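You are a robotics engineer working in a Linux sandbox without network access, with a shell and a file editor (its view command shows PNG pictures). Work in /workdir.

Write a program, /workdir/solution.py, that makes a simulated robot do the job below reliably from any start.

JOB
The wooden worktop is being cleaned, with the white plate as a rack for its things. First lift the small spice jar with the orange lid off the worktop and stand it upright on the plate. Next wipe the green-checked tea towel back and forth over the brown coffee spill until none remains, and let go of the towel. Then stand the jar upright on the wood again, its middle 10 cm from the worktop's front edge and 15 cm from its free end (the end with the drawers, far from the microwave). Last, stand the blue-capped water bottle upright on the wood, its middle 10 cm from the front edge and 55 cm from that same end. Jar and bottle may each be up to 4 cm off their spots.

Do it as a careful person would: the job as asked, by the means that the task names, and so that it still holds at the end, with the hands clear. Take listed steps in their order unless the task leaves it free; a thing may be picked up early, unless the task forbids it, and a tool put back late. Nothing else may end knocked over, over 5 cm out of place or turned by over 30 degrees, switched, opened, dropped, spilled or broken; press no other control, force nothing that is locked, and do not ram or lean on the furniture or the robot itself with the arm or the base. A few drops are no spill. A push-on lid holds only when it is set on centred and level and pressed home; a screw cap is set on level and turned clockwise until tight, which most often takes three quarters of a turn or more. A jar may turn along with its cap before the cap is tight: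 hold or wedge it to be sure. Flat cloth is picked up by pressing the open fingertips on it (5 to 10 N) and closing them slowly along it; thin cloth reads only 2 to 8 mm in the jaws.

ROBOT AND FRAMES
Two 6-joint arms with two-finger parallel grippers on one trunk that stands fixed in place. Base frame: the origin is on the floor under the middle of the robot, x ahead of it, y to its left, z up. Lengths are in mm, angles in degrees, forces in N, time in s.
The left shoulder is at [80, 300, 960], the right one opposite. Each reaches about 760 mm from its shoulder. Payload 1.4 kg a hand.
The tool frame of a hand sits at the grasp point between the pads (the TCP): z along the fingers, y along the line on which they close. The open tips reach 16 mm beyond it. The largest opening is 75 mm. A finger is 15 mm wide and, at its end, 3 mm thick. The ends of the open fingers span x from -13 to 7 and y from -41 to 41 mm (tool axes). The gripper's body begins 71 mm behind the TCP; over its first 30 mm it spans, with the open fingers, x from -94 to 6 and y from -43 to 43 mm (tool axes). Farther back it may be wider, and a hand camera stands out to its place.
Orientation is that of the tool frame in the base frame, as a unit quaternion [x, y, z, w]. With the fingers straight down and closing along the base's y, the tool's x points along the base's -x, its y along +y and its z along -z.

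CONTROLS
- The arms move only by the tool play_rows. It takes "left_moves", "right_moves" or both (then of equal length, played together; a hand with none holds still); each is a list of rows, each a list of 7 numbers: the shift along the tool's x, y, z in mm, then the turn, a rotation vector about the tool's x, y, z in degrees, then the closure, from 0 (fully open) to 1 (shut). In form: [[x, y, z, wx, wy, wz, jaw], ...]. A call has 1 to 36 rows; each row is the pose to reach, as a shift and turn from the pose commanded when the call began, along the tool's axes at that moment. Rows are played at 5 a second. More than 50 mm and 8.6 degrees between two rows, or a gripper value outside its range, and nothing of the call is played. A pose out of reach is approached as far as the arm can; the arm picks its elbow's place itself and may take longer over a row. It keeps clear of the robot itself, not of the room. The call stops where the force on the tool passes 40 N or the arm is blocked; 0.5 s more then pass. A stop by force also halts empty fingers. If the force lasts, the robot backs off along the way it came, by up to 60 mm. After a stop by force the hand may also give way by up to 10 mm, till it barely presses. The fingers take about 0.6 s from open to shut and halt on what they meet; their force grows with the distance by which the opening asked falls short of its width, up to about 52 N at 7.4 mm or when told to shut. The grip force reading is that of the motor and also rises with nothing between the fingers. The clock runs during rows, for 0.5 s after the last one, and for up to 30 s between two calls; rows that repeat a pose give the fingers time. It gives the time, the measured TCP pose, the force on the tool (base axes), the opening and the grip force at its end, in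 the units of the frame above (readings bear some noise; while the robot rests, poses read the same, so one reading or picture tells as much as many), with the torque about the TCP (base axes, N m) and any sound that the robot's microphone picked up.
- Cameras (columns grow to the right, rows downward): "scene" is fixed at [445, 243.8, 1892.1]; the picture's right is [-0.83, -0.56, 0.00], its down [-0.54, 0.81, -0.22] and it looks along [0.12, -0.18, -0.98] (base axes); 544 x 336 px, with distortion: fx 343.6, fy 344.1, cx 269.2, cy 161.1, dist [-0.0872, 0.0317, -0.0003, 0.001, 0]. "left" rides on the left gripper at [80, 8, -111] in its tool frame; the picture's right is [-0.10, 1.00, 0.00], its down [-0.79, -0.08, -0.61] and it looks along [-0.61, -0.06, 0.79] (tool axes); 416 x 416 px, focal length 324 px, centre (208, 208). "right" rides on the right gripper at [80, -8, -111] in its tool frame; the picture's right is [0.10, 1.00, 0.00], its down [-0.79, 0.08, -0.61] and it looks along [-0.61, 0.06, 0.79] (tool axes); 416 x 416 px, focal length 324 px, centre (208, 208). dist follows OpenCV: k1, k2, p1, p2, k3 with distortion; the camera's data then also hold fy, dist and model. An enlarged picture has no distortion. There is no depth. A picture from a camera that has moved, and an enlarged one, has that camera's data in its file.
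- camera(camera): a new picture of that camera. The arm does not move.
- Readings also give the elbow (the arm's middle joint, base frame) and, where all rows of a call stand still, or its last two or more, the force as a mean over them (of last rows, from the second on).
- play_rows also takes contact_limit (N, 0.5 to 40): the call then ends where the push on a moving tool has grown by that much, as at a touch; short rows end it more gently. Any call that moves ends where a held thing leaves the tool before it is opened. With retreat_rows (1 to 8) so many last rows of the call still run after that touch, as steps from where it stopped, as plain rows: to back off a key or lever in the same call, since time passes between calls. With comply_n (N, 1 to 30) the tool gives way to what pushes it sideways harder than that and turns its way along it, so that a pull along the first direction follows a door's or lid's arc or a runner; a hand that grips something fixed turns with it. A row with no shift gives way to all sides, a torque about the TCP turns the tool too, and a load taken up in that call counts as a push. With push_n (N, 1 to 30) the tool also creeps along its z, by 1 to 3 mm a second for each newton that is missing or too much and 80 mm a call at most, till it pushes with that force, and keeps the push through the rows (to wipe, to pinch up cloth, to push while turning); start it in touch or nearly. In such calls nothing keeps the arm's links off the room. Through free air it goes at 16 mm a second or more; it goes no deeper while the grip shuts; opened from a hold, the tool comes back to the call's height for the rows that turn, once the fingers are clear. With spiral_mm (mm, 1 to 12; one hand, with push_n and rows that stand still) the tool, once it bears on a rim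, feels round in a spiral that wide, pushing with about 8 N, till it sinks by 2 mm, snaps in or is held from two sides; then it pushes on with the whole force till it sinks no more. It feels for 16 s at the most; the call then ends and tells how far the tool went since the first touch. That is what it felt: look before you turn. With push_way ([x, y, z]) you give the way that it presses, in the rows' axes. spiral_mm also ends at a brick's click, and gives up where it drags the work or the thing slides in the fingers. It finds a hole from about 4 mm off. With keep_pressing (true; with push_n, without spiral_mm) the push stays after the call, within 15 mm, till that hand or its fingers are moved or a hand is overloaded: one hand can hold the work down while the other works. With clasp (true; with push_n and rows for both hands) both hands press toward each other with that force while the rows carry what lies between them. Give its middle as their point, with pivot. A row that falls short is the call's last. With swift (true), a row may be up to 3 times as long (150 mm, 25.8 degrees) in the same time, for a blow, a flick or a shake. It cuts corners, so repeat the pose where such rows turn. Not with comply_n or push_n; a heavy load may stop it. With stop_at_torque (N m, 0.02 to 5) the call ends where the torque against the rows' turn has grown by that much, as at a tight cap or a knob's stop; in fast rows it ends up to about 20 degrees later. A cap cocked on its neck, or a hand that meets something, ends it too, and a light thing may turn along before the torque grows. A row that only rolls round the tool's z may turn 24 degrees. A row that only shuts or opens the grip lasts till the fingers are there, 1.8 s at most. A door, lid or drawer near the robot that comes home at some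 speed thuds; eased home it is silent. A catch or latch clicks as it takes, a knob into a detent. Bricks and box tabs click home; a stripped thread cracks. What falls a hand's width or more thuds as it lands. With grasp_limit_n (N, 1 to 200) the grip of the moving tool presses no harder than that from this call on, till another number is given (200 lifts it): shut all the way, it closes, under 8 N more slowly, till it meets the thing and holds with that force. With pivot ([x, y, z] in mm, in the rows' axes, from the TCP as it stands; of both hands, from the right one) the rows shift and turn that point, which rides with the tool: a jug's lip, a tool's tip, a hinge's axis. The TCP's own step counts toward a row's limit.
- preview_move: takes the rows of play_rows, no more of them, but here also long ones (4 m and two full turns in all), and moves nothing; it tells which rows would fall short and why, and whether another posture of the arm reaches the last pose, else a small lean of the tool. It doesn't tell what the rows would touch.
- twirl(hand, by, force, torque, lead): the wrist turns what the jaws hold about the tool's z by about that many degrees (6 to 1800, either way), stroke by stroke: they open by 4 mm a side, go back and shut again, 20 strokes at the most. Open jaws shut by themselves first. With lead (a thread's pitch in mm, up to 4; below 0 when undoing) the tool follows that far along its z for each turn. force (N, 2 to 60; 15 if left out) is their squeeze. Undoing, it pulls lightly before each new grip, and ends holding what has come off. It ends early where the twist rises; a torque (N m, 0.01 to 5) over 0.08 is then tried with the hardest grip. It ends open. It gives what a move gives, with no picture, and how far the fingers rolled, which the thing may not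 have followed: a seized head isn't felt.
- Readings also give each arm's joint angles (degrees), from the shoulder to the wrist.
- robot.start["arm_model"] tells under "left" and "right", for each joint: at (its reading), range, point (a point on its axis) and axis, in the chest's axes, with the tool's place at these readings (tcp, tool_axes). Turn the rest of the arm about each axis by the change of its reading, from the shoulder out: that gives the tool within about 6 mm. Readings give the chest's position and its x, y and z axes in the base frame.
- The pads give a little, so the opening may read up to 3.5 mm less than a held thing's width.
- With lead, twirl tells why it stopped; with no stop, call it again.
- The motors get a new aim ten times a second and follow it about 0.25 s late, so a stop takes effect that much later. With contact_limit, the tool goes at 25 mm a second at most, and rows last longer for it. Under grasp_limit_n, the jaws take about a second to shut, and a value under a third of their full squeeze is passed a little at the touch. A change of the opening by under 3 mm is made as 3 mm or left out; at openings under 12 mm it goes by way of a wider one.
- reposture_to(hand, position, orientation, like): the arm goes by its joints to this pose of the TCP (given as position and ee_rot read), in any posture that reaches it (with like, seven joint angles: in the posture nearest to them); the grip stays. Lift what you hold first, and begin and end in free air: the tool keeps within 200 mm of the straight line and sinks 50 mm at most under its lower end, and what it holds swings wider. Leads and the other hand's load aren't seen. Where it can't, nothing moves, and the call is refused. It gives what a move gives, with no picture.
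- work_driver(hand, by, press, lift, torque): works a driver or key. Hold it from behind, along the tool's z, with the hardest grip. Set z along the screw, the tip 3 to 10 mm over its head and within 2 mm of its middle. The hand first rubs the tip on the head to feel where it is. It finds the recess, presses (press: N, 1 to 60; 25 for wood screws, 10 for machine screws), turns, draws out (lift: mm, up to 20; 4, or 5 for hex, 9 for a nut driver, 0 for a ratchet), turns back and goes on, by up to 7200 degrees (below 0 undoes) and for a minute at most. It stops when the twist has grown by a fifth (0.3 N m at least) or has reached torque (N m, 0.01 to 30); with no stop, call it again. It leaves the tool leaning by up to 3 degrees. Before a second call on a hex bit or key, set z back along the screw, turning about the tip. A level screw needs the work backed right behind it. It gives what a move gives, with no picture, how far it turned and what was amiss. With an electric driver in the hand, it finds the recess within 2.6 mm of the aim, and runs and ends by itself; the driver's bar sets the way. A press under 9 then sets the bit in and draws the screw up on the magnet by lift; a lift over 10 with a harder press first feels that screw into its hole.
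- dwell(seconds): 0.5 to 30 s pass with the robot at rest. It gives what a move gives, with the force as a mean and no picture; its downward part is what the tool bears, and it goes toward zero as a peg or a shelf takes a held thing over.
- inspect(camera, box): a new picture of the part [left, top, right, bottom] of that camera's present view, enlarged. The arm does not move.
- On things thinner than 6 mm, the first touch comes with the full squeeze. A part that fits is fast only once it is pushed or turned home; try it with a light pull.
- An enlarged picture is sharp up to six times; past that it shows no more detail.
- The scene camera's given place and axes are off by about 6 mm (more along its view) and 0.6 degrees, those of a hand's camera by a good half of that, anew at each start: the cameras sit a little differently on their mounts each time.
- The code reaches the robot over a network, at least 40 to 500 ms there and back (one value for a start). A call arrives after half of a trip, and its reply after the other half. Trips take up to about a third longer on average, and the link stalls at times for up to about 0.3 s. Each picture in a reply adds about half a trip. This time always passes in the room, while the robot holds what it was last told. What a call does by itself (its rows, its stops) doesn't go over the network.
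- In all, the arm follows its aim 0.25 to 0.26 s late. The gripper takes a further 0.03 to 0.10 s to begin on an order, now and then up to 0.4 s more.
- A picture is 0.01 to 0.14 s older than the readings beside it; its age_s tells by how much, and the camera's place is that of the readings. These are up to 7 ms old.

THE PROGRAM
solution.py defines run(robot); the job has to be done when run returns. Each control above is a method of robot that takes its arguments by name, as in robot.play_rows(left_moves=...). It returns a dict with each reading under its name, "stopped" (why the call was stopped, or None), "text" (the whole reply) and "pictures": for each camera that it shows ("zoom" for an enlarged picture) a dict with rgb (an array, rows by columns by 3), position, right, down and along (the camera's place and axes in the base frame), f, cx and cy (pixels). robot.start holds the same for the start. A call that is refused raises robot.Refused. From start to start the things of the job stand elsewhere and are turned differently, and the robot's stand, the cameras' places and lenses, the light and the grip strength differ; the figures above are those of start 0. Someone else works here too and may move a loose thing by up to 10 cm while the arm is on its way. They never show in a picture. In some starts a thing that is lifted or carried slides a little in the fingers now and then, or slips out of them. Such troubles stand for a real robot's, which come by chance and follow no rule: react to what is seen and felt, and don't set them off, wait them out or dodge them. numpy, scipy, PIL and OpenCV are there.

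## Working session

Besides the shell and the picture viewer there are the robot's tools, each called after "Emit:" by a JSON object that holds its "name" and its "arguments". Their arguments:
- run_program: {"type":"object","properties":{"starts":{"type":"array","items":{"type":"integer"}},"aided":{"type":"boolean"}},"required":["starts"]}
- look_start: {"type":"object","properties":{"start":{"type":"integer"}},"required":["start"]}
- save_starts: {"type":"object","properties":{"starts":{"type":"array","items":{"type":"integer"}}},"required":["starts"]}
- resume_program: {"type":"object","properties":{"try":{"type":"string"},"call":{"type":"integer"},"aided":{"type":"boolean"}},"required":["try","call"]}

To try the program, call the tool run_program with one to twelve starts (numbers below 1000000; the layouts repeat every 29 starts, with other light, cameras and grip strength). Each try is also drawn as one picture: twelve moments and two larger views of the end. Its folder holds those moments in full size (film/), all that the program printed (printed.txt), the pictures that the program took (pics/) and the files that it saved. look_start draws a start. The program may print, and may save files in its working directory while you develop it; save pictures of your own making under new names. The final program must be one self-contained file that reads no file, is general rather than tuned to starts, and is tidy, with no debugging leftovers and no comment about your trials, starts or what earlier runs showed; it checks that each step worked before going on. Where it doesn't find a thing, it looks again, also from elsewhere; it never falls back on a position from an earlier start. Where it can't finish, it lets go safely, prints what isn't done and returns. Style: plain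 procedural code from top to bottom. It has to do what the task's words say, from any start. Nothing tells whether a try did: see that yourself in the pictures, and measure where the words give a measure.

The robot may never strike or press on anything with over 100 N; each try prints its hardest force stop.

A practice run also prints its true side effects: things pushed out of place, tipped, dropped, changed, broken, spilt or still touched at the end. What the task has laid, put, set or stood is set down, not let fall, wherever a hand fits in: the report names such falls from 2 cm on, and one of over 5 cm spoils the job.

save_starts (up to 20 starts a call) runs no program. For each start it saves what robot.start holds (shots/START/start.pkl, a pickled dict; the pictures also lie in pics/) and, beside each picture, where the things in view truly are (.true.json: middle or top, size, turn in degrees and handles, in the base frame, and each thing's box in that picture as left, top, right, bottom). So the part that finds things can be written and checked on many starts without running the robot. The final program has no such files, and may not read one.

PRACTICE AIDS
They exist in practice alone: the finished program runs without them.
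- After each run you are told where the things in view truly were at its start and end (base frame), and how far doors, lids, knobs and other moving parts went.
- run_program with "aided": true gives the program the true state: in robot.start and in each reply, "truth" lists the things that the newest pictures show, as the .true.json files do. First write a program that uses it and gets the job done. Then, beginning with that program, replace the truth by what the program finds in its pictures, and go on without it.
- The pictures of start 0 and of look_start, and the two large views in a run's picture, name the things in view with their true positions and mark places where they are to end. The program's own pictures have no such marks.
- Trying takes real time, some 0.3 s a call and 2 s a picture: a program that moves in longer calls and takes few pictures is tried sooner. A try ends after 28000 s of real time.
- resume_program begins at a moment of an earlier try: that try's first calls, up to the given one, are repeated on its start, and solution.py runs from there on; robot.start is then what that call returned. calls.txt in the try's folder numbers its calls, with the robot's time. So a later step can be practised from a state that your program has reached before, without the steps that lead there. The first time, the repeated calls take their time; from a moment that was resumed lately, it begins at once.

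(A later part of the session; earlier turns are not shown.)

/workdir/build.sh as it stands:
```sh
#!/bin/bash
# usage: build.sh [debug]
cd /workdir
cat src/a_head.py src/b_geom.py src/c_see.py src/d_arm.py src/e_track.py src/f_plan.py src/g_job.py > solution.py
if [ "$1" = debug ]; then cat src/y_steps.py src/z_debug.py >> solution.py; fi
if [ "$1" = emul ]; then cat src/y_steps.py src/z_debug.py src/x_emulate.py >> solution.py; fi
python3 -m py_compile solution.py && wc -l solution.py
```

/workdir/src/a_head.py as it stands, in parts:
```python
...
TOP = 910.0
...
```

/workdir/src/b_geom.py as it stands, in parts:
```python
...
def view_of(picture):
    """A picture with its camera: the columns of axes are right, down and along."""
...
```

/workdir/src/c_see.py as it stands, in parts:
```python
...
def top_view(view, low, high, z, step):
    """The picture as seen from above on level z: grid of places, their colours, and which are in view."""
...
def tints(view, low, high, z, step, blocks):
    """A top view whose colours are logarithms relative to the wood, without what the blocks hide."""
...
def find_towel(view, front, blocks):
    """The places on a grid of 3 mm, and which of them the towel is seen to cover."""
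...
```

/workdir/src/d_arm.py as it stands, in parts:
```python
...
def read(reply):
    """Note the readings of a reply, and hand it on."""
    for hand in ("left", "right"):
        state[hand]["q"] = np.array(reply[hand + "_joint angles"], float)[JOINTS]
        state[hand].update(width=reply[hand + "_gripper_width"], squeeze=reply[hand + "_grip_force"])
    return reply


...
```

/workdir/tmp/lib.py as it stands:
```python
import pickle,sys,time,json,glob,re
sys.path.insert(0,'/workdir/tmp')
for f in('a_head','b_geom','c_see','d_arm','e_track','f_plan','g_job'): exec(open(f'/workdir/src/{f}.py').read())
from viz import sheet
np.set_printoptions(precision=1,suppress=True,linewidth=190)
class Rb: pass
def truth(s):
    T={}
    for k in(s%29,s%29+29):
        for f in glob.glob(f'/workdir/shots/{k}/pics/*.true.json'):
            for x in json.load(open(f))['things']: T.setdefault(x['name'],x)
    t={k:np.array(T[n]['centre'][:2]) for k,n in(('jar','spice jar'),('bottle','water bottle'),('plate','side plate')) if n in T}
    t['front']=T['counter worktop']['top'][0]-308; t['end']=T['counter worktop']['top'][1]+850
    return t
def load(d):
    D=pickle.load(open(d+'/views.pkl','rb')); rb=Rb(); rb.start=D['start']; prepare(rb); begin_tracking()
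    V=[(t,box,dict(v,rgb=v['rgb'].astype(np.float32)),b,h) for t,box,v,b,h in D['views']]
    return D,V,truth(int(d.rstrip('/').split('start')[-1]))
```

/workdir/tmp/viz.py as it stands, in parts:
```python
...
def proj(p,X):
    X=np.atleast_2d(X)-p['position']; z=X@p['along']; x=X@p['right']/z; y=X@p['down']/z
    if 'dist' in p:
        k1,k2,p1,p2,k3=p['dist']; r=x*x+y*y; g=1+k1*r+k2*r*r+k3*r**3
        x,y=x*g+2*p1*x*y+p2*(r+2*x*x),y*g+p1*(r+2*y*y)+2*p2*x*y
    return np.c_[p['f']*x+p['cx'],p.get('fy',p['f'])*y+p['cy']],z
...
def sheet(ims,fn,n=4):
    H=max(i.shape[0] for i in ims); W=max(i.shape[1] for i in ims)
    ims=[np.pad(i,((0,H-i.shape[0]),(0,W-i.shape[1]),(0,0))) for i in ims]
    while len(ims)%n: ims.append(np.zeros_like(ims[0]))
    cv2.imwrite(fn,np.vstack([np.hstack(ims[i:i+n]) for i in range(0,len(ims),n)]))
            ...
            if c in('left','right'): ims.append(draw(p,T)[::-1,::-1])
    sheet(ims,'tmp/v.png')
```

```bash
cd /workdir && head -3 runs/021_start109/calls.txt; for s in 109 111; do echo == $s; awk '$2>45 && $2<75' runs/021_start$s/calls.txt | tr '\n' ';'; echo; ls runs/021_start$s/pics/*.png | xargs -n1 basename | tr '\n' ' '; echo; done; diff <(cat tmp/src_019/*_*.py | grep -v '^\s*"""') <(cat src/*_*.py | grep -v '^\s*"""') | wc -l
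```

```text
1 0.1 s camera
2 3.4 s play_rows
3 6.6 s play_rows
== 109
39 45.3 s play_rows;40 45.4 s camera;41 45.5 s camera;42 48.4 s play_rows;43 48.5 s camera;44 48.6 s camera;45 51.7 s play_rows;46 53.0 s play_rows;47 54.7 s play_rows;48 57.3 s play_rows;49 57.4 s camera;50 57.6 s camera;51 58.0 s camera;52 60.4 s play_rows;53 60.5 s camera;54 60.7 s camera;55 63.2 s play_rows;56 63.2 s camera;57 63.5 s camera;58 65.1 s play_rows;59 65.2 s camera;60 65.4 s camera;61 67.2 s play_rows;62 67.3 s camera;63 67.5 s camera;64 69.0 s play_rows;65 69.1 s camera;66 69.3 s camera;67 71.1 s play_rows;68 71.2 s camera;69 71.5 s camera;70 73.3 s play_rows;71 73.4 s camera;72 73.7 s camera;
000_left.png 000_right.png 000_scene.png 001_scene.png 006_scene.png 007_left.png 009_left.png 011_left.png 014_left.png 016_scene.png 017_right.png 019_right.png 022_right.png 023_scene.png 024_left.png 025_right.png 028_left.png 031_left.png 034_left.png 038_left.png 043_left.png 046_left.png 047_scene.png 049_left.png 050_scene.png 056_scene.png 057_left.png 058_right.png 060_scene.png 061_left.png 063_scene.png 064_left.png 066_scene.png 067_left.png 069_scene.png 070_left.png 072_scene.png 073_right.png 075_scene.png 076_right.png 078_scene.png 079_right.png 081_scene.png 082_left.png 084_scene.png 085_left.png 087_scene.png 088_left.png 090_scene.png 091_left.png 093_scene.png 094_right.png 096_scene.png 097_right.png 099_scene.png 100_right.png 
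== 111
38 45.1 s play_rows;39 45.2 s camera;40 45.4 s camera;41 48.2 s play_rows;42 48.3 s camera;43 50.6 s play_rows;44 51.6 s play_rows;45 51.7 s camera;46 51.8 s camera;47 54.2 s play_rows;48 54.3 s camera;49 55.8 s play_rows;50 57.2 s play_rows;51 58.6 s play_rows;52 60.0 s play_rows;53 61.4 s play_rows;54 62.8 s play_rows;55 64.2 s play_rows;56 65.7 s play_rows;57 67.1 s play_rows;58 68.6 s play_rows;59 70.4 s play_rows;60 73.0 s play_rows;61 73.1 s camera;62 73.3 s camera;63 73.6 s camera;
000_left.png 000_right.png 000_scene.png 001_scene.png 006_scene.png 007_left.png 009_left.png 011_left.png 014_left.png 016_scene.png 017_right.png 019_right.png 022_right.png 023_scene.png 024_left.png 025_right.png 028_left.png 031_left.png 033_left.png 035_left.png 039_left.png 042_left.png 043_scene.png 045_left.png 046_scene.png 048_left.png 052_left.png 053_scene.png 055_left.png 071_scene.png 072_left.png 073_right.png 075_scene.png 076_left.png 078_scene.png 079_left.png 081_scene.png 082_left.png 084_scene.png 085_left.png 087_scene.png 088_right.png 090_scene.png 091_right.png 093_scene.png 094_right.png 096_scene.png 097_left.png 099_scene.png 100_left.png 102_scene.png 103_left.png 105_scene.png 106_left.png 108_scene.png 109_right.png 111_scene.png 112_right.png 114_scene.png 115_right.png 
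231
```

View /workdir/runs/021_start111/film.png

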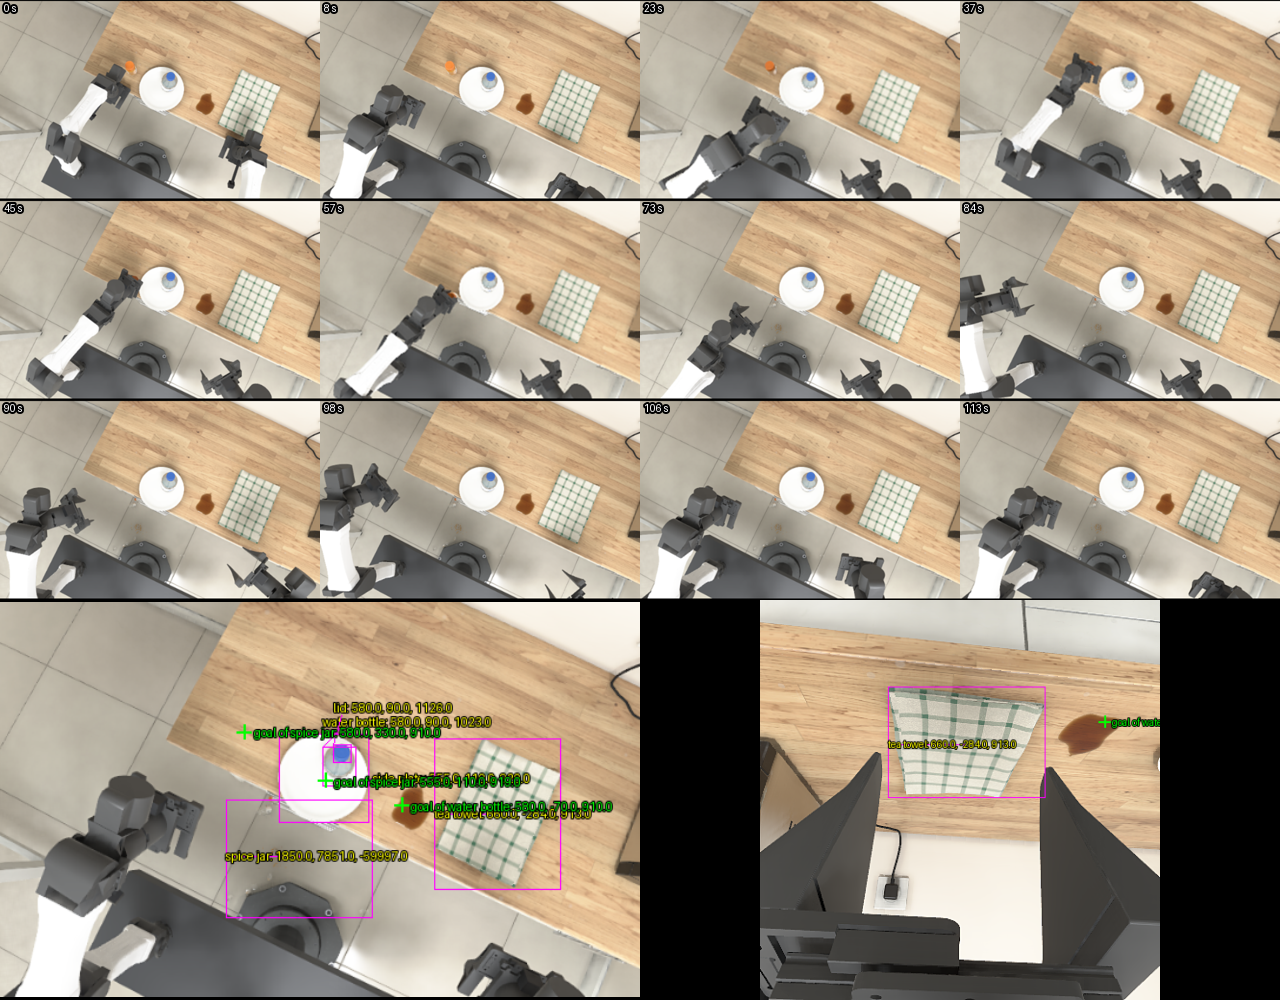

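View /workdir/runs/021_start110/film.png

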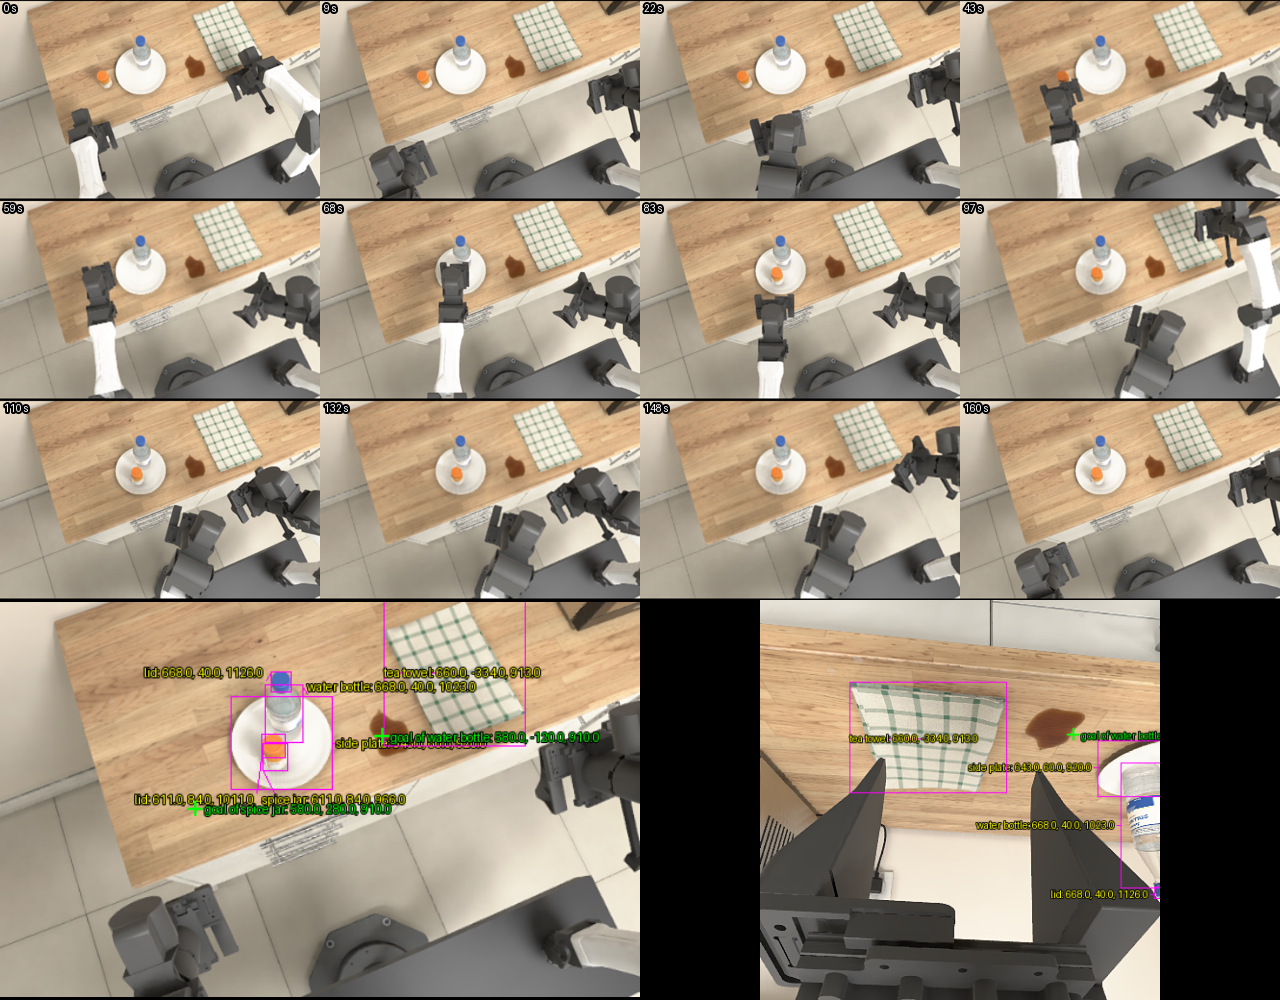

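```bash
cd /workdir && cat tmp/viz.py | head -20; cat > tmp/pics.py <<'EOF'
import sys,cv2,json,numpy as np
sys.path.insert(0,'/workdir/tmp')
from viz import sheet
ims=[]
for a in sys.argv[2:]:
    d,ns=a.split(':')
    import glob
    for n in ns.split(','):
        f=glob.glob(f'runs/{d}/pics/{int(n):03d}_*.png')[0]
        im=cv2.imread(f); j=json.load(open(f[:-4]+'.json'))
        im=cv2.resize(im,(360,int(360*im.shape[0]/im.shape[1])))
        im=np.vstack([im,np.zeros((360-im.shape[0],360,3),np.uint8)])
        cv2.putText(im,d[-3:]+' '+f.split('/')[-1][:-4]+' '+str([int(x) for x in j['position']]),(2,14),0,.45,(0,0,255),1); ims.append(im)
sheet(ims,'tmp/v.png',int(sys.argv[1]))
EOF
python3 tmp/pics.py 4 021_start111:42,45,48,52,53,55 021_start109:43,46,47,49,50,56; ls runs/021_start110/pics/*.png | xargs -n1 basename | tr '\n' ' '; echo; ls runs/021_start114/pics/*.png | xargs -n1 basename | tr '\n' ' ' | tail -c 1100; awk '$2>270 && $2<350' runs/021_start114/calls.txt | sed 's/ s / /; s/play_rows/P/; s/camera/c/' | tr '\n' ';'
```

```text
import pickle,numpy as np,cv2,sys
def proj(p,X):
    X=np.atleast_2d(X)-p['position']; z=X@p['along']; x=X@p['right']/z; y=X@p['down']/z
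    if 'dist' in p:
        k1,k2,p1,p2,k3=p['dist']; r=x*x+y*y; g=1+k1*r+k2*r*r+k3*r**3
        x,y=x*g+2*p1*x*y+p2*(r+2*x*x),y*g+p1*(r+2*y*y)+2*p2*x*y
    return np.c_[p['f']*x+p['cx'],p.get('fy',p['f'])*y+p['cy']],z
def circ(c,r,z):
    a=np.linspace(0,2*np.pi,40); return np.c_[c[0]+r*np.cos(a),c[1]+r*np.sin(a),np.full(40,z)]
def line(im,p,X,col):
    uv,z=proj(p,X)
    for i in range(len(uv)-1):
        if z[i]>20 and z[i+1]>20 and abs(uv[i:i+2]).max()<3000: cv2.line(im,tuple((uv[i]*16).astype(int)),tuple((uv[i+1]*16).astype(int)),col,1,cv2.LINE_AA,4)
def draw(p,truth,top=None):
    im=p['rgb'][:,:,::-1].copy()
    for t in truth:
        n=t['name']
        if n in('spice jar','water bottle','lid'):
            for z in t['foot_top_z']: line(im,p,circ(t['centre'],t['size'][0]/2,z),(255,0,255))
        if n=='side plate': line(im,p,circ(t['centre'],100,930),(255,0,255))
000_left.png 000_right.png 000_scene.png 001_scene.png 006_scene.png 007_left.png 009_left.png 012_left.png 014_left.png 017_scene.png 018_right.png 020_right.png 023_right.png 024_scene.png 025_left.png 026_right.png 030_left.png 032_left.png 036_left.png 039_left.png 044_left.png 047_left.png 049_scene.png 051_left.png 052_scene.png 054_left.png 055_scene.png 065_scene.png 066_left.png 067_right.png 071_right.png 072_scene.png 074_right.png 077_right.png 079_right.png 080_scene.png 082_right.png 084_right.png 087_right.png 088_scene.png 090_right.png 092_right.png 094_scene.png 096_right.png 098_right.png 099_scene.png 101_right.png 103_right.png 106_right.png 107_scene.png 109_right.png 111_right.png 112_scene.png 114_right.png 116_right.png 119_right.png 120_scene.png 122_right.png 124_right.png 
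ng 049_left.png 050_scene.png 052_left.png 053_scene.png 062_scene.png 063_left.png 064_right.png 068_left.png 070_left.png 074_left.png 076_left.png 083_left.png 088_left.png 089_scene.png 091_left.png 092_scene.png 094_left.png 095_scene.png 097_left.png 098_scene.png 106_scene.png 107_left.png 108_right.png 112_right.png 114_right.png 116_right.png 164_left.png 165_zoom.png 166_scene.png 167_zoom.png 168_left.png 169_scene.png 175_left.png 176_scene.png 177_scene.png 178_left.png 179_right.png 182_left.png 184_left.png 188_left.png 190_left.png 194_left.png 196_left.png 197_scene.png 199_left.png 200_scene.png 202_left.png 203_scene.png 205_left.png 206_scene.png 215_scene.png 216_left.png 217_right.png 219_scene.png 220_left.png 222_scene.png 223_left.png 225_scene.png 226_left.png 228_scene.png 229_left.png 231_scene.png 232_right.png 234_scene.png 235_right.png 237_scene.png 238_right.png 240_scene.png 241_left.png 243_scene.png 244_left.png 246_scene.png 247_left.png 249_scene.png 250_left.png 252_scene.png 253_right.png 255_scene.png 256_right.png 258_scene.png 259_right.png 148 270.7 P;149 271.1 c;150 271.8 c;151 272.4 c;152 273.1 c;153 273.9 c;154 277.1 P;155 280.3 P;156 280.7 c;157 283.5 P;158 283.9 c;159 286.4 P;160 287.7 P;161 288.1 c;162 290.0 P;163 290.4 c;164 293.2 P;165 294.4 P;166 297.3 P;167 297.6 c;168 300.5 P;169 300.9 c;170 301.5 c;171 304.9 P;172 305.3 c;173 305.8 c;174 309.0 P;175 309.4 c;176 310.0 c;177 313.6 P;178 313.9 c;179 314.5 c;180 316.6 P;181 318.5 P;182 320.2 P;183 321.9 P;184 323.6 P;185 325.2 P;186 327.4 P;187 330.3 P;188 330.7 c;189 331.3 c;190 332.0 c;191 335.1 P;192 335.6 c;193 336.2 c;194 339.8 P;195 340.2 c;196 340.9 c;197 343.0 P;198 343.4 c;199 344.0 c;200 346.4 P;201 346.8 c;202 347.4 c;
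```

View /workdir/tmp/v.png

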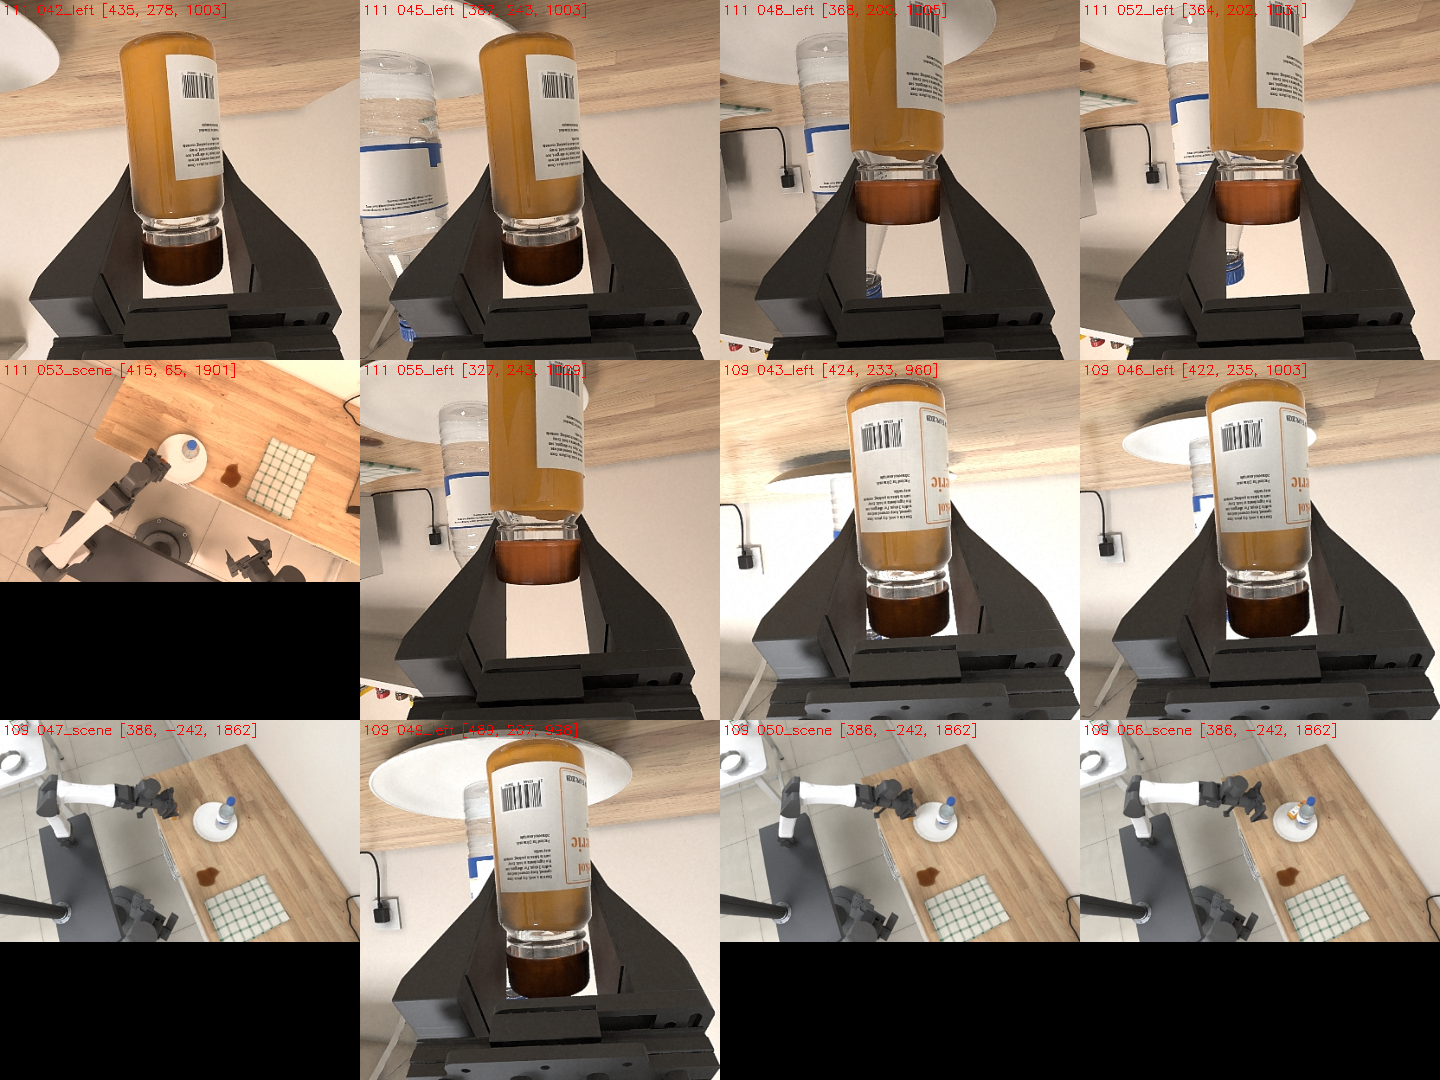

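```bash
cd /workdir && python3 tmp/pics.py 4 021_start114:194,196,199,202,203,205,215,216 021_start110:71,74,77,72
```

```text
(no output)
```

View /workdir/tmp/v.png

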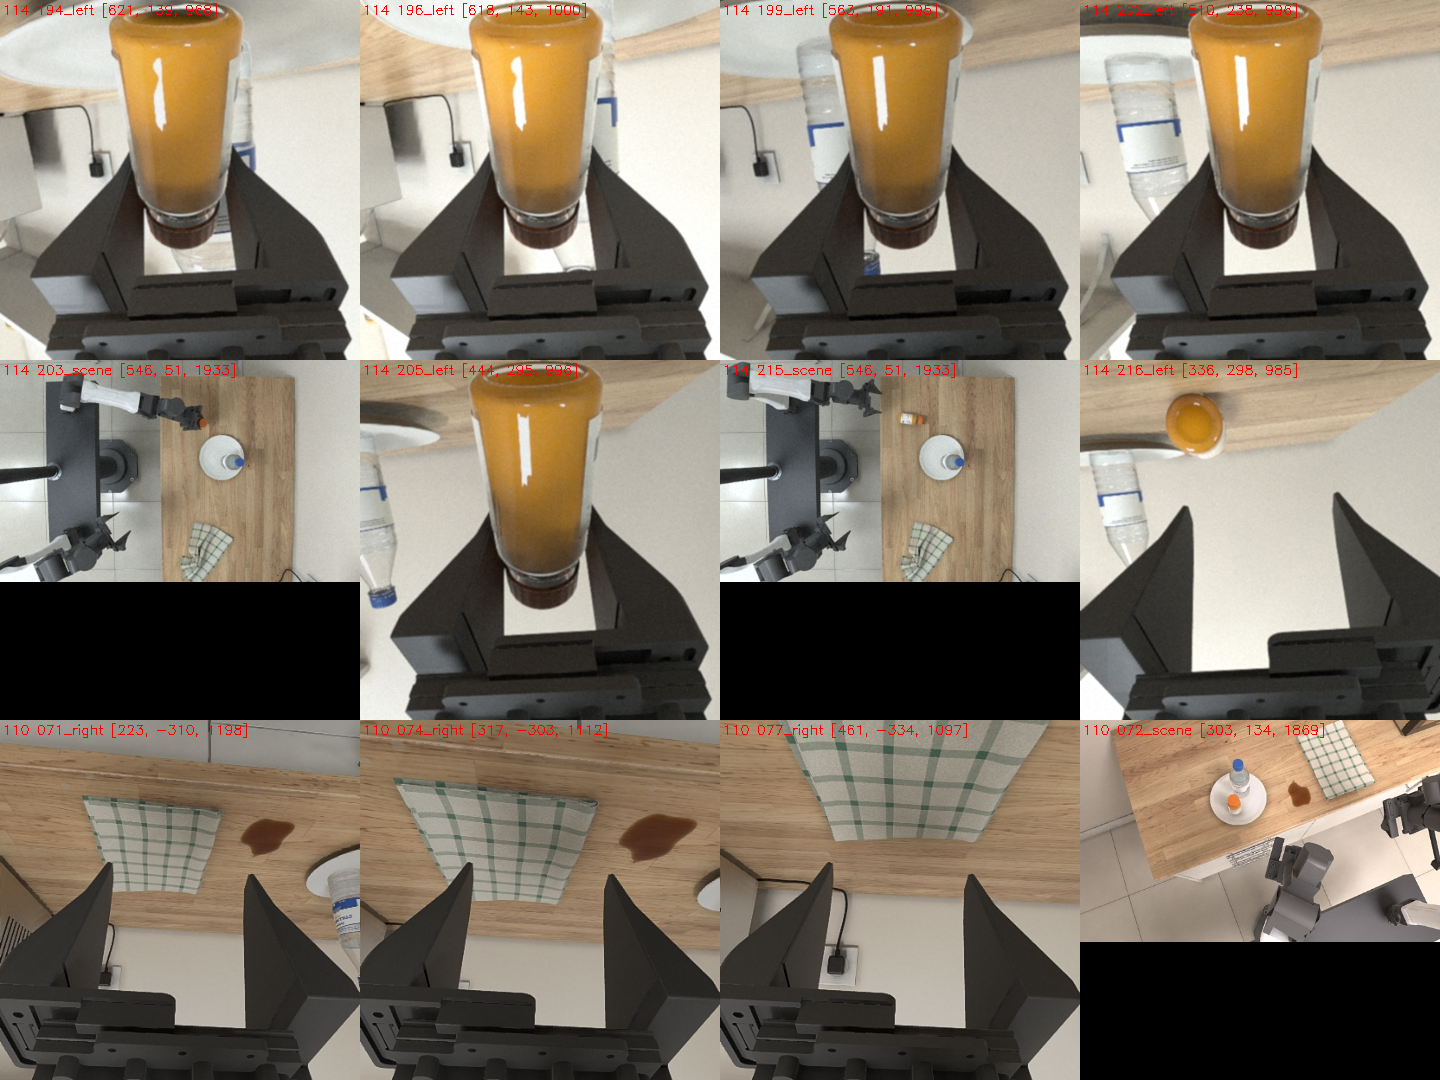

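```bash
cd /workdir && ls runs/021_start114/pics/*.png | xargs -n1 basename | head -30 | tr '\n' ' '; python3 tmp/pics.py 4 021_start114:52,63,76,83,97,107,184,188,190,194,106,177; cat runs/021_start114/pics/190_left.json; cat runs/021_start114/pics/194_left.json
```

```text
000_left.png 000_right.png 000_scene.png 001_scene.png 006_scene.png 007_left.png 009_left.png 012_left.png 014_left.png 017_scene.png 018_right.png 020_right.png 023_right.png 024_scene.png 025_left.png 026_right.png 030_left.png 032_left.png 036_left.png 038_left.png 042_left.png 046_left.png 047_scene.png 049_left.png 050_scene.png 052_left.png 053_scene.png 062_scene.png 063_left.png 064_right.png {"position": [569.0, 168.9, 983.7], "right": [0.5388, 0.8279, 0.1555], "down": [-0.3608, 0.0599, 0.9308], "along": [0.7613, -0.5576, 0.331], "f": 323.6, "cx": 208.0, "cy": 208.0, "age_s": 0.104}{"position": [621.1, 139.8, 968.2], "right": [0.5344, 0.8309, 0.1546], "down": [-0.3663, 0.0629, 0.9284], "along": [0.7617, -0.5529, 0.338], "f": 323.6, "cx": 208.0, "cy": 208.0, "age_s": 0.093}xargs: basename: terminated by signal 13
```

View /workdir/tmp/v.png

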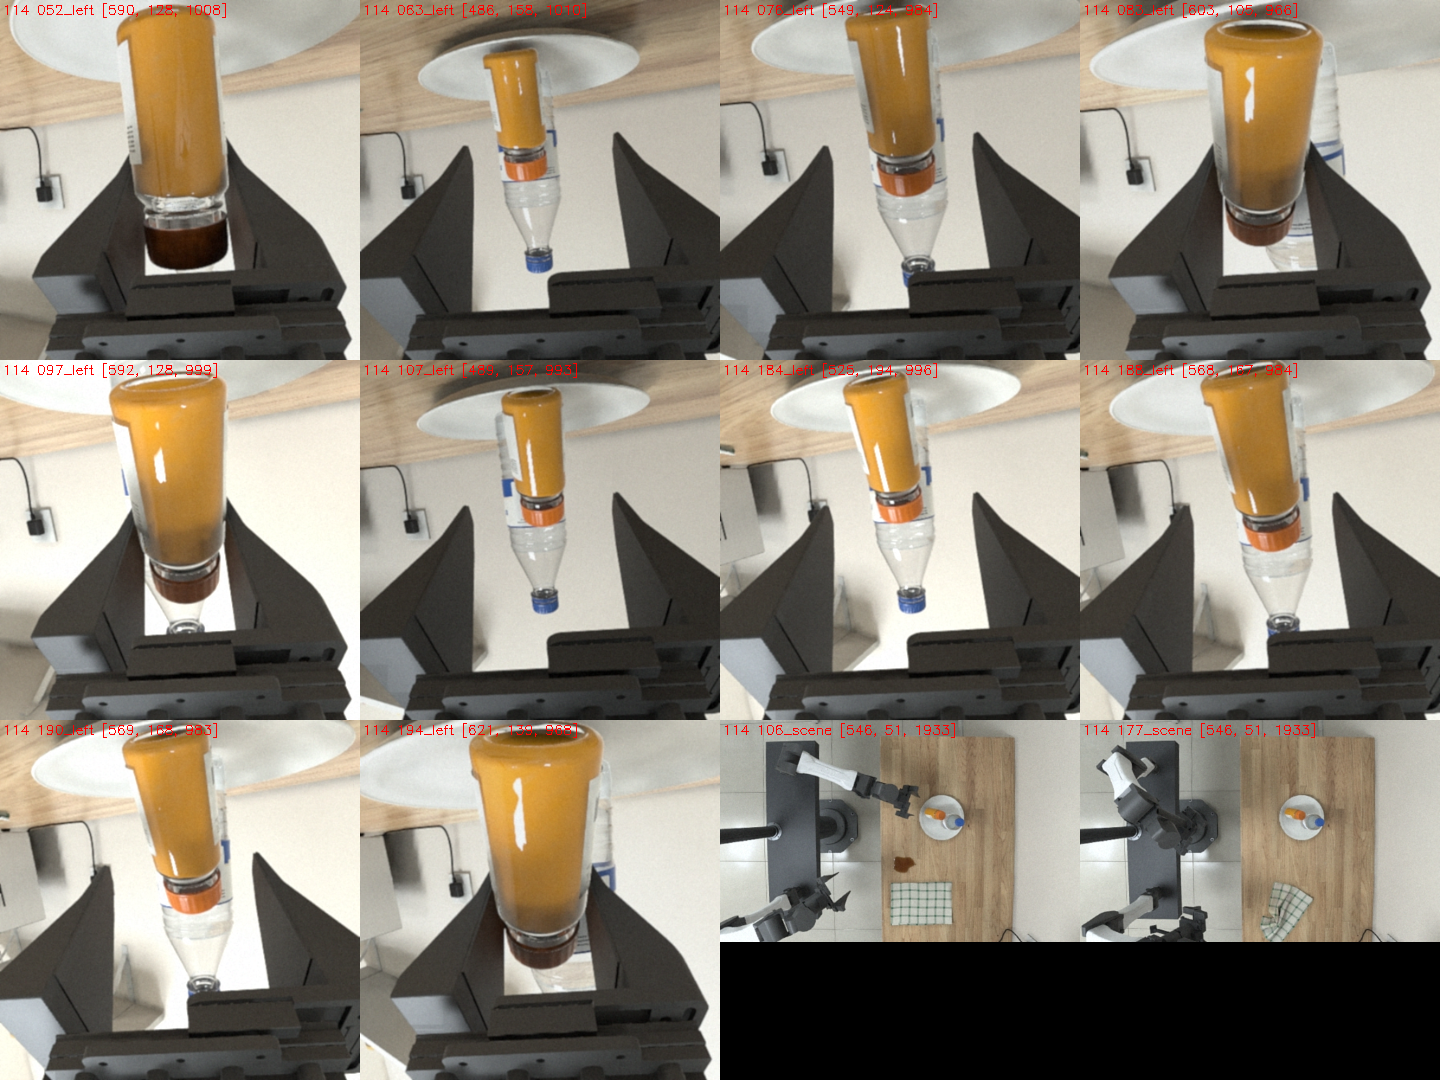

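```bash
cd /workdir && grep -H "^!!\|^slide" runs/01[2-9]_*/printed.txt | cut -c6-120; for d in 018_start52 019_start52 017_start41 017_start42 017_start43; do echo == $d; grep -B3 -A5 '!!' runs/$d/log.txt | grep -v look | cut -c1-190 | sed 's/time: .*left_force/left_force/' | head -9; done
```

```text
013_start1/printed.txt:slide 295.6 jar 29
013_start1/printed.txt:slide 299.0 jar 28
013_start1/printed.txt:slide 303.8 jar 29
013_start1/printed.txt:slide 308.2 jar 29
013_start20/printed.txt:slide 280.9 bottle 4
013_start20/printed.txt:slide 283.9 bottle 4
013_start20/printed.txt:slide 286.9 bottle 3
013_start20/printed.txt:slide 289.9 bottle 4
013_start20/printed.txt:!! 324.0 bottle stopped in row 10 (left hand): the held thing left the tool; the comma
013_start6/printed.txt:slide 346.5 bottle 5
013_start8/printed.txt:slide 303.0 bottle 3
014_start15/printed.txt:slide 42.9 jar 35
014_start18/printed.txt:slide 248.1 jar 5
014_start22/printed.txt:slide 242.3 jar 22
014_start23/printed.txt:slide 58.4 jar 24
014_start23/printed.txt:slide 69.3 jar 30
014_start23/printed.txt:slide 71.6 jar 24
014_start23/printed.txt:slide 330.5 bottle 5
016_start31/printed.txt:slide 245.9 jar 8
016_start31/printed.txt:slide 247.8 jar 0
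017_start41/printed.txt:!! 249.7 bottle stopped in row 9 (left hand): the held thing left the tool; the comman
017_start41/printed.txt:slide 287.7 bottle 5
017_start42/printed.txt:slide 212.4 jar 29
017_start42/printed.txt:!! 291.3 bottle stopped in row 6 (left hand): the held thing left the tool; the comman
017_start42/printed.txt:slide 325.4 bottle 42
017_start42/printed.txt:!! 327.4 bottle stopped in row 1 (left hand): the held thing left the tool; the comman
017_start43/printed.txt:slide 55.1 jar 5
017_start43/printed.txt:slide 60.9 jar 10
017_start43/printed.txt:slide 227.6 jar 24
017_start43/printed.txt:!! 306.4 bottle stopped in row 9 (left hand): the held thing left the tool; the comman
017_start43/printed.txt:slide 310.7 bottle 6
017_start46/printed.txt:slide 220.0 jar 26
017_start46/printed.txt:slide 302.3 bottle 5
017_start47/printed.txt:!! 105.9 None stopped in row 9 (right hand): the held thing left the tool; the comma
018_start49/printed.txt:slide 50.2 jar 20
018_start52/printed.txt:!! 231.4 jar stopped in row 8 (left hand): the held thing left the tool; the comman
018_start93/printed.txt:slide 357.9 bottle 5
019_start102/printed.txt:slide 48.5 jar 18
019_start52/printed.txt:!! 279.6 bottle stopped in row 9 (left hand): the held thing left the tool; the comman
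== 018_start52
 227.3    mv l True aim [ 614.4   83.5 1007.6] err [ 0.1 -0.6  1.1] [ 0.  -0.1 -0. ] F [-2.3, 2.0, -5.0] w 41.6 34.5  
 227.3    slide 0
 231.4    !! left_force: [-3.6, 1.6, -1.3] | left_moment: [-0.01, -0.01, 0.01] | left_gripp
 231.4    mv l False aim [ 587.1  137.8 1012.6] err [0. 0. 0.] [0. 0. 0.] F [-3.6, 1.6, -1.3] w 0.0 8.1 stopped in row 8 (left hand): the held thing left the tool; the commanded pose is now 
 231.4 < carry False
 231.4 < bring None
 231.4 > set_down
 232.8    mv l True aim [ 587.1  137.8 1011.6] err [-0.5  1.2 -1.4] [0.1 0.2 0. ] F [2.2, -0.8, 1.0] w 0.0 8.2  
== 019_start52
 276.5 < pick_up True
 276.5 > bring bottle {'hand': 'left', 'yaw': -22.9, 'pitch': 80, 'grip_height': 120} 
 276.5 > carry bottle {'hand': 'left', 'yaw': -22.9, 'pitch': 80, 'grip_height': 120} 
 279.6    !! left_force: [-4.1, 3.2, -1.5] | left_moment: [-0.03, -0.07, -0.04] | left_gripp
 279.6    mv l False aim [ 677.6   37.3 1133.7] err [0. 0. 0.] [0. 0. 0.] F [-4.1, 3.2, -1.5] w 40.9 0.1 stopped in row 9 (left hand): the held thing left the tool; the commanded pose is now
 279.6 < carry False
 279.6 < bring None
 279.6 > set_down
 281.0    mv l True aim [ 677.6   37.3 1132.7] err [0.8 1.9 0.6] [ 0.1 -0.   0.1] F [-0.1, 0.2, 0.8] w 30.0 22.0  
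== 017_start41
 246.9 < pick_up True
 246.9 > bring bottle {'hand': 'left', 'yaw': -19.7, 'pitch': 80, 'grip_height': 120} 
 246.9 > carry bottle {'hand': 'left', 'yaw': -19.7, 'pitch': 80, 'grip_height': 120} 
 249.7    !! left_force: [2.1, -0.5, 0.9] | left_moment: [0.05, 0.06, 0.05] | left_gripper_w
 249.7    mv l False aim [ 640.    92.9 1133.7] err [0. 0. 0.] [0. 0. 0.] F [2.1, -0.5, 0.9] w 36.7 0.1 stopped in row 9 (left hand): the held thing left the tool; the commanded pose is now 
 249.7 < carry False
 249.7 > carry bottle {'hand': 'left', 'yaw': -19.7, 'pitch': 80, 'grip_height': 120} 
 251.9    mv l True aim [ 640.    92.9 1156.2] err [ 1.  -0.6  4.1] [-0.3 -0.8 -0.1] F [4.4, 0.1, -5.6] w 30.6 23.7  
 253.0    mv l True aim [ 640.    92.9 1156.2] err [1.4 1.5 1.9] [-0.2 -0.5  0.1] F [-0.6, -0.1, -4.8] w 30.6 23.7  
== 017_start42
 287.7    mv l True aim [ 744.2   39.8 1071.3] err [ 1.9  1.7 -1.1] [-0.2 -0.1  0.2] F [-3.6, 0.9, -7.4] w 56.3 21.8  
 287.7    slide 0
 291.3    !! left_force: [-7.1, 3.6, -2.3] | left_moment: [-0.06, -0.07, 0.01] | left_grippe
 291.3    mv l False aim [ 714.4   -1.6 1147.9] err [0. 0. 0.] [0. 0. 0.] F [-7.1, 3.6, -2.3] w 20.5 0.0 stopped in row 6 (left hand): the held thing left the tool; the commanded pose is now
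 291.3 < carry False
 291.3 > carry bottle {'hand': 'left', 'yaw': -20.8, 'pitch': 88, 'grip_height': 124} 
 293.7    mv l True aim [ 714.4   -1.6 1169.8] err [-8.1  4.9 56.7] [-3.9 -8.4  0.1] F [-8.1, 3.4, -5.4] w 0.0 17.0  
 297.9    mv l True aim [ 714.4   -1.6 1169.8] err [ 0.7 -1.5 -5. ] [ 0.1  0.4 -0. ] F [9.9, -4.3, 2.0] w 0.0 16.8  
--
== 017_start43
 303.3 < pick_up True
 303.3 > bring bottle {'hand': 'left', 'yaw': -13.2, 'pitch': 80, 'grip_height': 120} 
 303.3 > carry bottle {'hand': 'left', 'yaw': -13.2, 'pitch': 80, 'grip_height': 120} 
 306.4    !! left_force: [3.2, -0.5, 1.1] | left_moment: [0.0, 0.03, 0.06] | left_gripper_wi
 306.4    mv l False aim [ 729.1  141.3 1136.8] err [0. 0. 0.] [0. 0. 0.] F [3.2, -0.5, 1.1] w 31.0 8.1 stopped in row 9 (left hand): the held thing left the tool; the commanded pose is now 
 306.4 < carry False
 306.4 > carry bottle {'hand': 'left', 'yaw': -13.2, 'pitch': 80, 'grip_height': 120} 
 308.6    mv l True aim [ 729.1  141.3 1159.4] err [-1.9  3.3 13. ] [-0.2 -1.5  0.3] F [-8.7, 0.8, -7.3] w 30.8 24.2  
 310.7    mv l True aim [ 729.1  141.3 1159.4] err [ 1.1  0.  -1.9] [0.  0.1 0.1] F [3.1, -0.5, -1.6] w 30.8 23.8  
```

```bash
cd /workdir && cp solution.py tmp/solution_021_clean.py && ./build.sh debug
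```

```text
1368 solution.py
```

Emit:
{"name": "run_program", "arguments": {"starts": [109,111,114]}}

```text
start 109: the program ran to its end; ended at 293 s after 205 calls; force stops 0; side effects: none; picture: runs/022_start109/film.png
truly, at the start (base frame, mm): spice jar middle [550.0, 194.0, 960.0], turned 179.0 degrees; side plate middle [716.0, 110.0, 920.0], turned 0.0 degrees; tea towel middle [660.0, -284.0, 913.0], its own corners [[519.0, -386.0, 911.0], [525.0, -384.0, 913.0], [525.0, -384.0, 915.0], [521.0, -377.0, 917.0]], 26% lying open; counter worktop top [788.0, -370.0, 910.0], turned -90.0 degrees; water bottle middle [741.0, 90.0, 1023.0], turned 0.0 degrees; lid middle [550.0, 194.0, 1004.0], turned 179.0 degrees; top counter drawer middle [724.0, 128.0, 778.0], slid to 0.0 (shut 0.0, open 475.0); left counter cupboard door middle [527.0, -454.0, 510.0], turned to 0.0 degrees (shut 0.0, open 94.0); second counter drawer middle [724.0, 128.0, 634.0], slid to 0.0 (shut 0.0, open 475.0)
truly, at the end (base frame, mm): spice jar middle [585.0, 328.0, 960.0], turned -165.0 degrees; side plate middle [716.0, 110.0, 920.0], turned 0.0 degrees; tea towel middle [661.0, -331.0, 918.0], its own corners [[654.0, -493.0, 911.0], [654.0, -488.0, 913.0], [656.0, -490.0, 915.0], [646.0, -488.0, 917.0]], 20% lying open; counter worktop top [788.0, -370.0, 910.0], turned -90.0 degrees; water bottle middle [577.0, -74.0, 1016.0], turned -18.0 degrees; lid middle [585.0, 328.0, 1004.0], turned -165.0 degrees; lid middle [577.0, -74.0, 1120.0], turned -18.0 degrees
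truly, parts that move: top counter drawer slides from 0 (shut) to 475 (open) mm: 0 at the start, 0 to 0 on the way, 0 at the end; left counter cupboard door turns from 0 (shut) to 94 (open) degrees: 0 at the start, 0 to 0 on the way, 0 at the end; second counter drawer slides from 0 (shut) to 475 (open) mm: 0 at the start, 0 to 0 on the way, 0 at the end; microwave door turns from 0 (shut) to 100 (open) degrees: 0 at the start, 0 to 0 on the way, 0 at the end
front/end [485.3 478.9] [592.3 329.8] [582.7 -73.9] [726.1 111.4]

start 111: the program ran to its end; ended at 284 s after 205 calls; force stops 0; side effects: none; picture: runs/022_start111/film.png
truly, at the start (base frame, mm): spice jar middle [573.0, 268.0, 960.0], turned 134.0 degrees; side plate middle [555.0, 110.0, 920.0], turned 0.0 degrees; tea towel middle [660.0, -284.0, 913.0], its own corners [[519.0, -386.0, 911.0], [525.0, -384.0, 913.0], [525.0, -384.0, 915.0], [521.0, -377.0, 917.0]], 26% lying open; counter worktop top [788.0, -370.0, 910.0], turned -90.0 degrees; water bottle middle [580.0, 90.0, 1023.0], turned 0.0 degrees; lid middle [573.0, 268.0, 1004.0], turned 134.0 degrees; lid middle [580.0, 90.0, 1126.0], turned 0.0 degrees; top counter drawer middle [724.0, 128.0, 778.0], slid to 0.0 (shut 0.0, open 475.0); left counter cupboard door middle [527.0, -454.0, 510.0], turned to 0.0 degrees (shut 0.0, open 94.0); second counter drawer middle [724.0, 128.0, 634.0], slid to 0.0 (shut 0.0, open 475.0)
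truly, at the end (base frame, mm): spice jar middle [583.0, 328.0, 960.0], turned 140.0 degrees; side plate middle [555.0, 110.0, 920.0], turned 0.0 degrees; tea towel middle [654.0, -331.0, 918.0], its own corners [[651.0, -493.0, 911.0], [651.0, -486.0, 913.0], [650.0, -488.0, 915.0], [640.0, -487.0, 917.0]], 19% lying open; counter worktop top [788.0, -370.0, 910.0], turned -90.0 degrees; water bottle middle [578.0, -78.0, 1016.0], turned -15.0 degrees; lid middle [583.0, 328.0, 1004.0], turned 140.0 degrees; lid middle [578.0, -78.0, 1120.0], turned -15.0 degrees
truly, parts that move: top counter drawer slides from 0 (shut) to 475 (open) mm: 0 at the start, 0 to 0 on the way, 0 at the end; left counter cupboard door turns from 0 (shut) to 94 (open) degrees: 0 at the start, 0 to 0 on the way, 0 at the end; second counter drawer slides from 0 (shut) to 475 (open) mm: 0 at the start, 0 to 0 on the way, 0 at the end; microwave door turns from 0 (shut) to 100 (open) degrees: 0 at the start, 0 to 0 on the way, 0 at the end
front/end [482.7 477.9] [586.8 329.2] [582.2 -75.3] [560.5 111.8]

start 114: the program ran to its end; ended at 511 s after 309 calls; force stops 0; side effects: none; picture: runs/022_start114/film.png
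truly, at the start (base frame, mm): spice jar middle [586.0, 136.0, 960.0], turned 62.0 degrees; side plate middle [751.0, 60.0, 920.0], turned 0.0 degrees; tea towel middle [660.0, -334.0, 913.0], its own corners [[519.0, -436.0, 911.0], [525.0, -434.0, 913.0], [525.0, -434.0, 915.0], [521.0, -427.0, 917.0]], 26% lying open; counter worktop top [788.0, -420.0, 910.0], turned -90.0 degrees; water bottle middle [776.0, 40.0, 1023.0], turned 0.0 degrees; lid middle [586.0, 136.0, 1004.0], turned 62.0 degrees; top counter drawer middle [724.0, 78.0, 778.0], slid to 0.0 (shut 0.0, open 475.0); left counter cupboard door middle [527.0, -504.0, 510.0], turned to 0.0 degrees (shut 0.0, open 94.0)
truly, at the end (base frame, mm): spice jar middle [578.0, 277.0, 960.0], turned 73.0 degrees; side plate middle [751.0, 60.0, 920.0], turned 0.0 degrees; tea towel middle [673.0, -383.0, 917.0], its own corners [[653.0, -542.0, 911.0], [656.0, -537.0, 913.0], [653.0, -540.0, 915.0], [644.0, -538.0, 917.0]], 21% lying open; counter worktop top [788.0, -420.0, 910.0], turned -90.0 degrees; water bottle middle [579.0, -124.0, 1016.0], turned -1.0 degrees; lid middle [578.0, 277.0, 1004.0], turned 73.0 degrees; lid middle [579.0, -124.0, 1120.0], turned -1.0 degrees
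truly, parts that move: top counter drawer slides from 0 (shut) to 475 (open) mm: 0 at the start, 0 to 0 on the way, 0 at the end; left counter cupboard door turns from 0 (shut) to 94 (open) degrees: 0 at the start, 0 to 0 on the way, 0 at the end; microwave door turns from 0 (shut) to 100 (open) degrees: 0 at the start, 0 to 0 on the way, 0 at the end; second counter drawer slides from 0 (shut) to 475 (open) mm: 0 at the start, 0 to 0 on the way, 0 at the end
jump 81.9 scene jar [726.9  84.4] [709.   69.4]
jump 126.5 scene jar [728.   83.9] [721.4  67.1]
jump 332.8 scene jar [589.7 280.3] [608.6 275.6]
jump 449.0 scene bottle [ 588.4 -124.8] [ 607.7 -115. ]
front/end [487.9 428.8] [589.2 277.5] [ 588.4 -122.1] [763.9  61.3]
```

```bash
cd /workdir && cat > tmp/towel110.py <<'EOF'
exec(open('tmp/lib.py').read())
from PIL import Image
def pic(f):
    j=json.load(open(f[:-4]+'.json')); j['rgb']=np.array(Image.open(f).convert('RGB')); return view_of(j)
if __name__=='__main__':
    ims=[]
    for n in('071_right','074_right','077_right','072_scene'):
        v=pic(f'runs/021_start110/pics/{n}.png')
        places, tint, seen = tints(v, (480, -700), (980, 300), TOP + 4, 3.0, [])
        red, green, blue = cv2.split(cv2.GaussianBlur(tint, (0, 0), 0.7))
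        _,col,_=top_view(v,(480, -700), (980, 300), TOP + 4, 3.0)
        lc=np.log(col+4); warmth=lc[...,0]-lc[...,2]
        T=(abs(places[...,0]-660)<110)&(abs(places[...,1]+334)<70)&seen; W=(abs(places[...,1]+334)>130)&(abs(places[...,1]+334)<170)&(places[...,0]>520)&(places[...,0]<800)&seen
        print(n,'towel warmth',np.percentile(warmth[T],[10,50,90]).round(2).tolist(),'wood',np.percentile(warmth[W],[10,50,90]).round(2).tolist(),'g-r towel',np.percentile((green-red)[T],[10,50,90]).round(3).tolist(),'wood',np.percentile((green-red)[W],[10,50,90]).round(3).tolist())
        _,c=find_towel(v,480,[])
        im=col[:,:,::-1].astype(np.uint8).copy(); im[c]=(im[c]*0.5+np.array([127,0,0])).astype(np.uint8); ims.append(cv2.resize(im,None,fx=2,fy=2))
    sheet(ims,'tmp/v.png',2)
EOF
python3 tmp/towel110.py
```

```text
071_right towel warmth [0.09, 0.1, 0.13] wood [0.41, 0.45, 0.58] g-r towel [0.148, 0.166, 0.194] wood [-0.081, -0.003, 0.017]
074_right towel warmth [0.08, 0.1, 0.13] wood [0.4, 0.44, 0.69] g-r towel [0.138, 0.158, 0.186] wood [-0.122, -0.007, 0.011]
077_right towel warmth [0.1, 0.13, 0.15] wood [0.4, 0.44, 0.48] g-r towel [0.136, 0.148, 0.189] wood [-0.021, -0.003, 0.018]
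072_scene towel warmth [0.12, 0.14, 0.16] wood [0.46, 0.49, 0.53] g-r towel [0.153, 0.176, 0.227] wood [-0.024, -0.004, 0.016]
```

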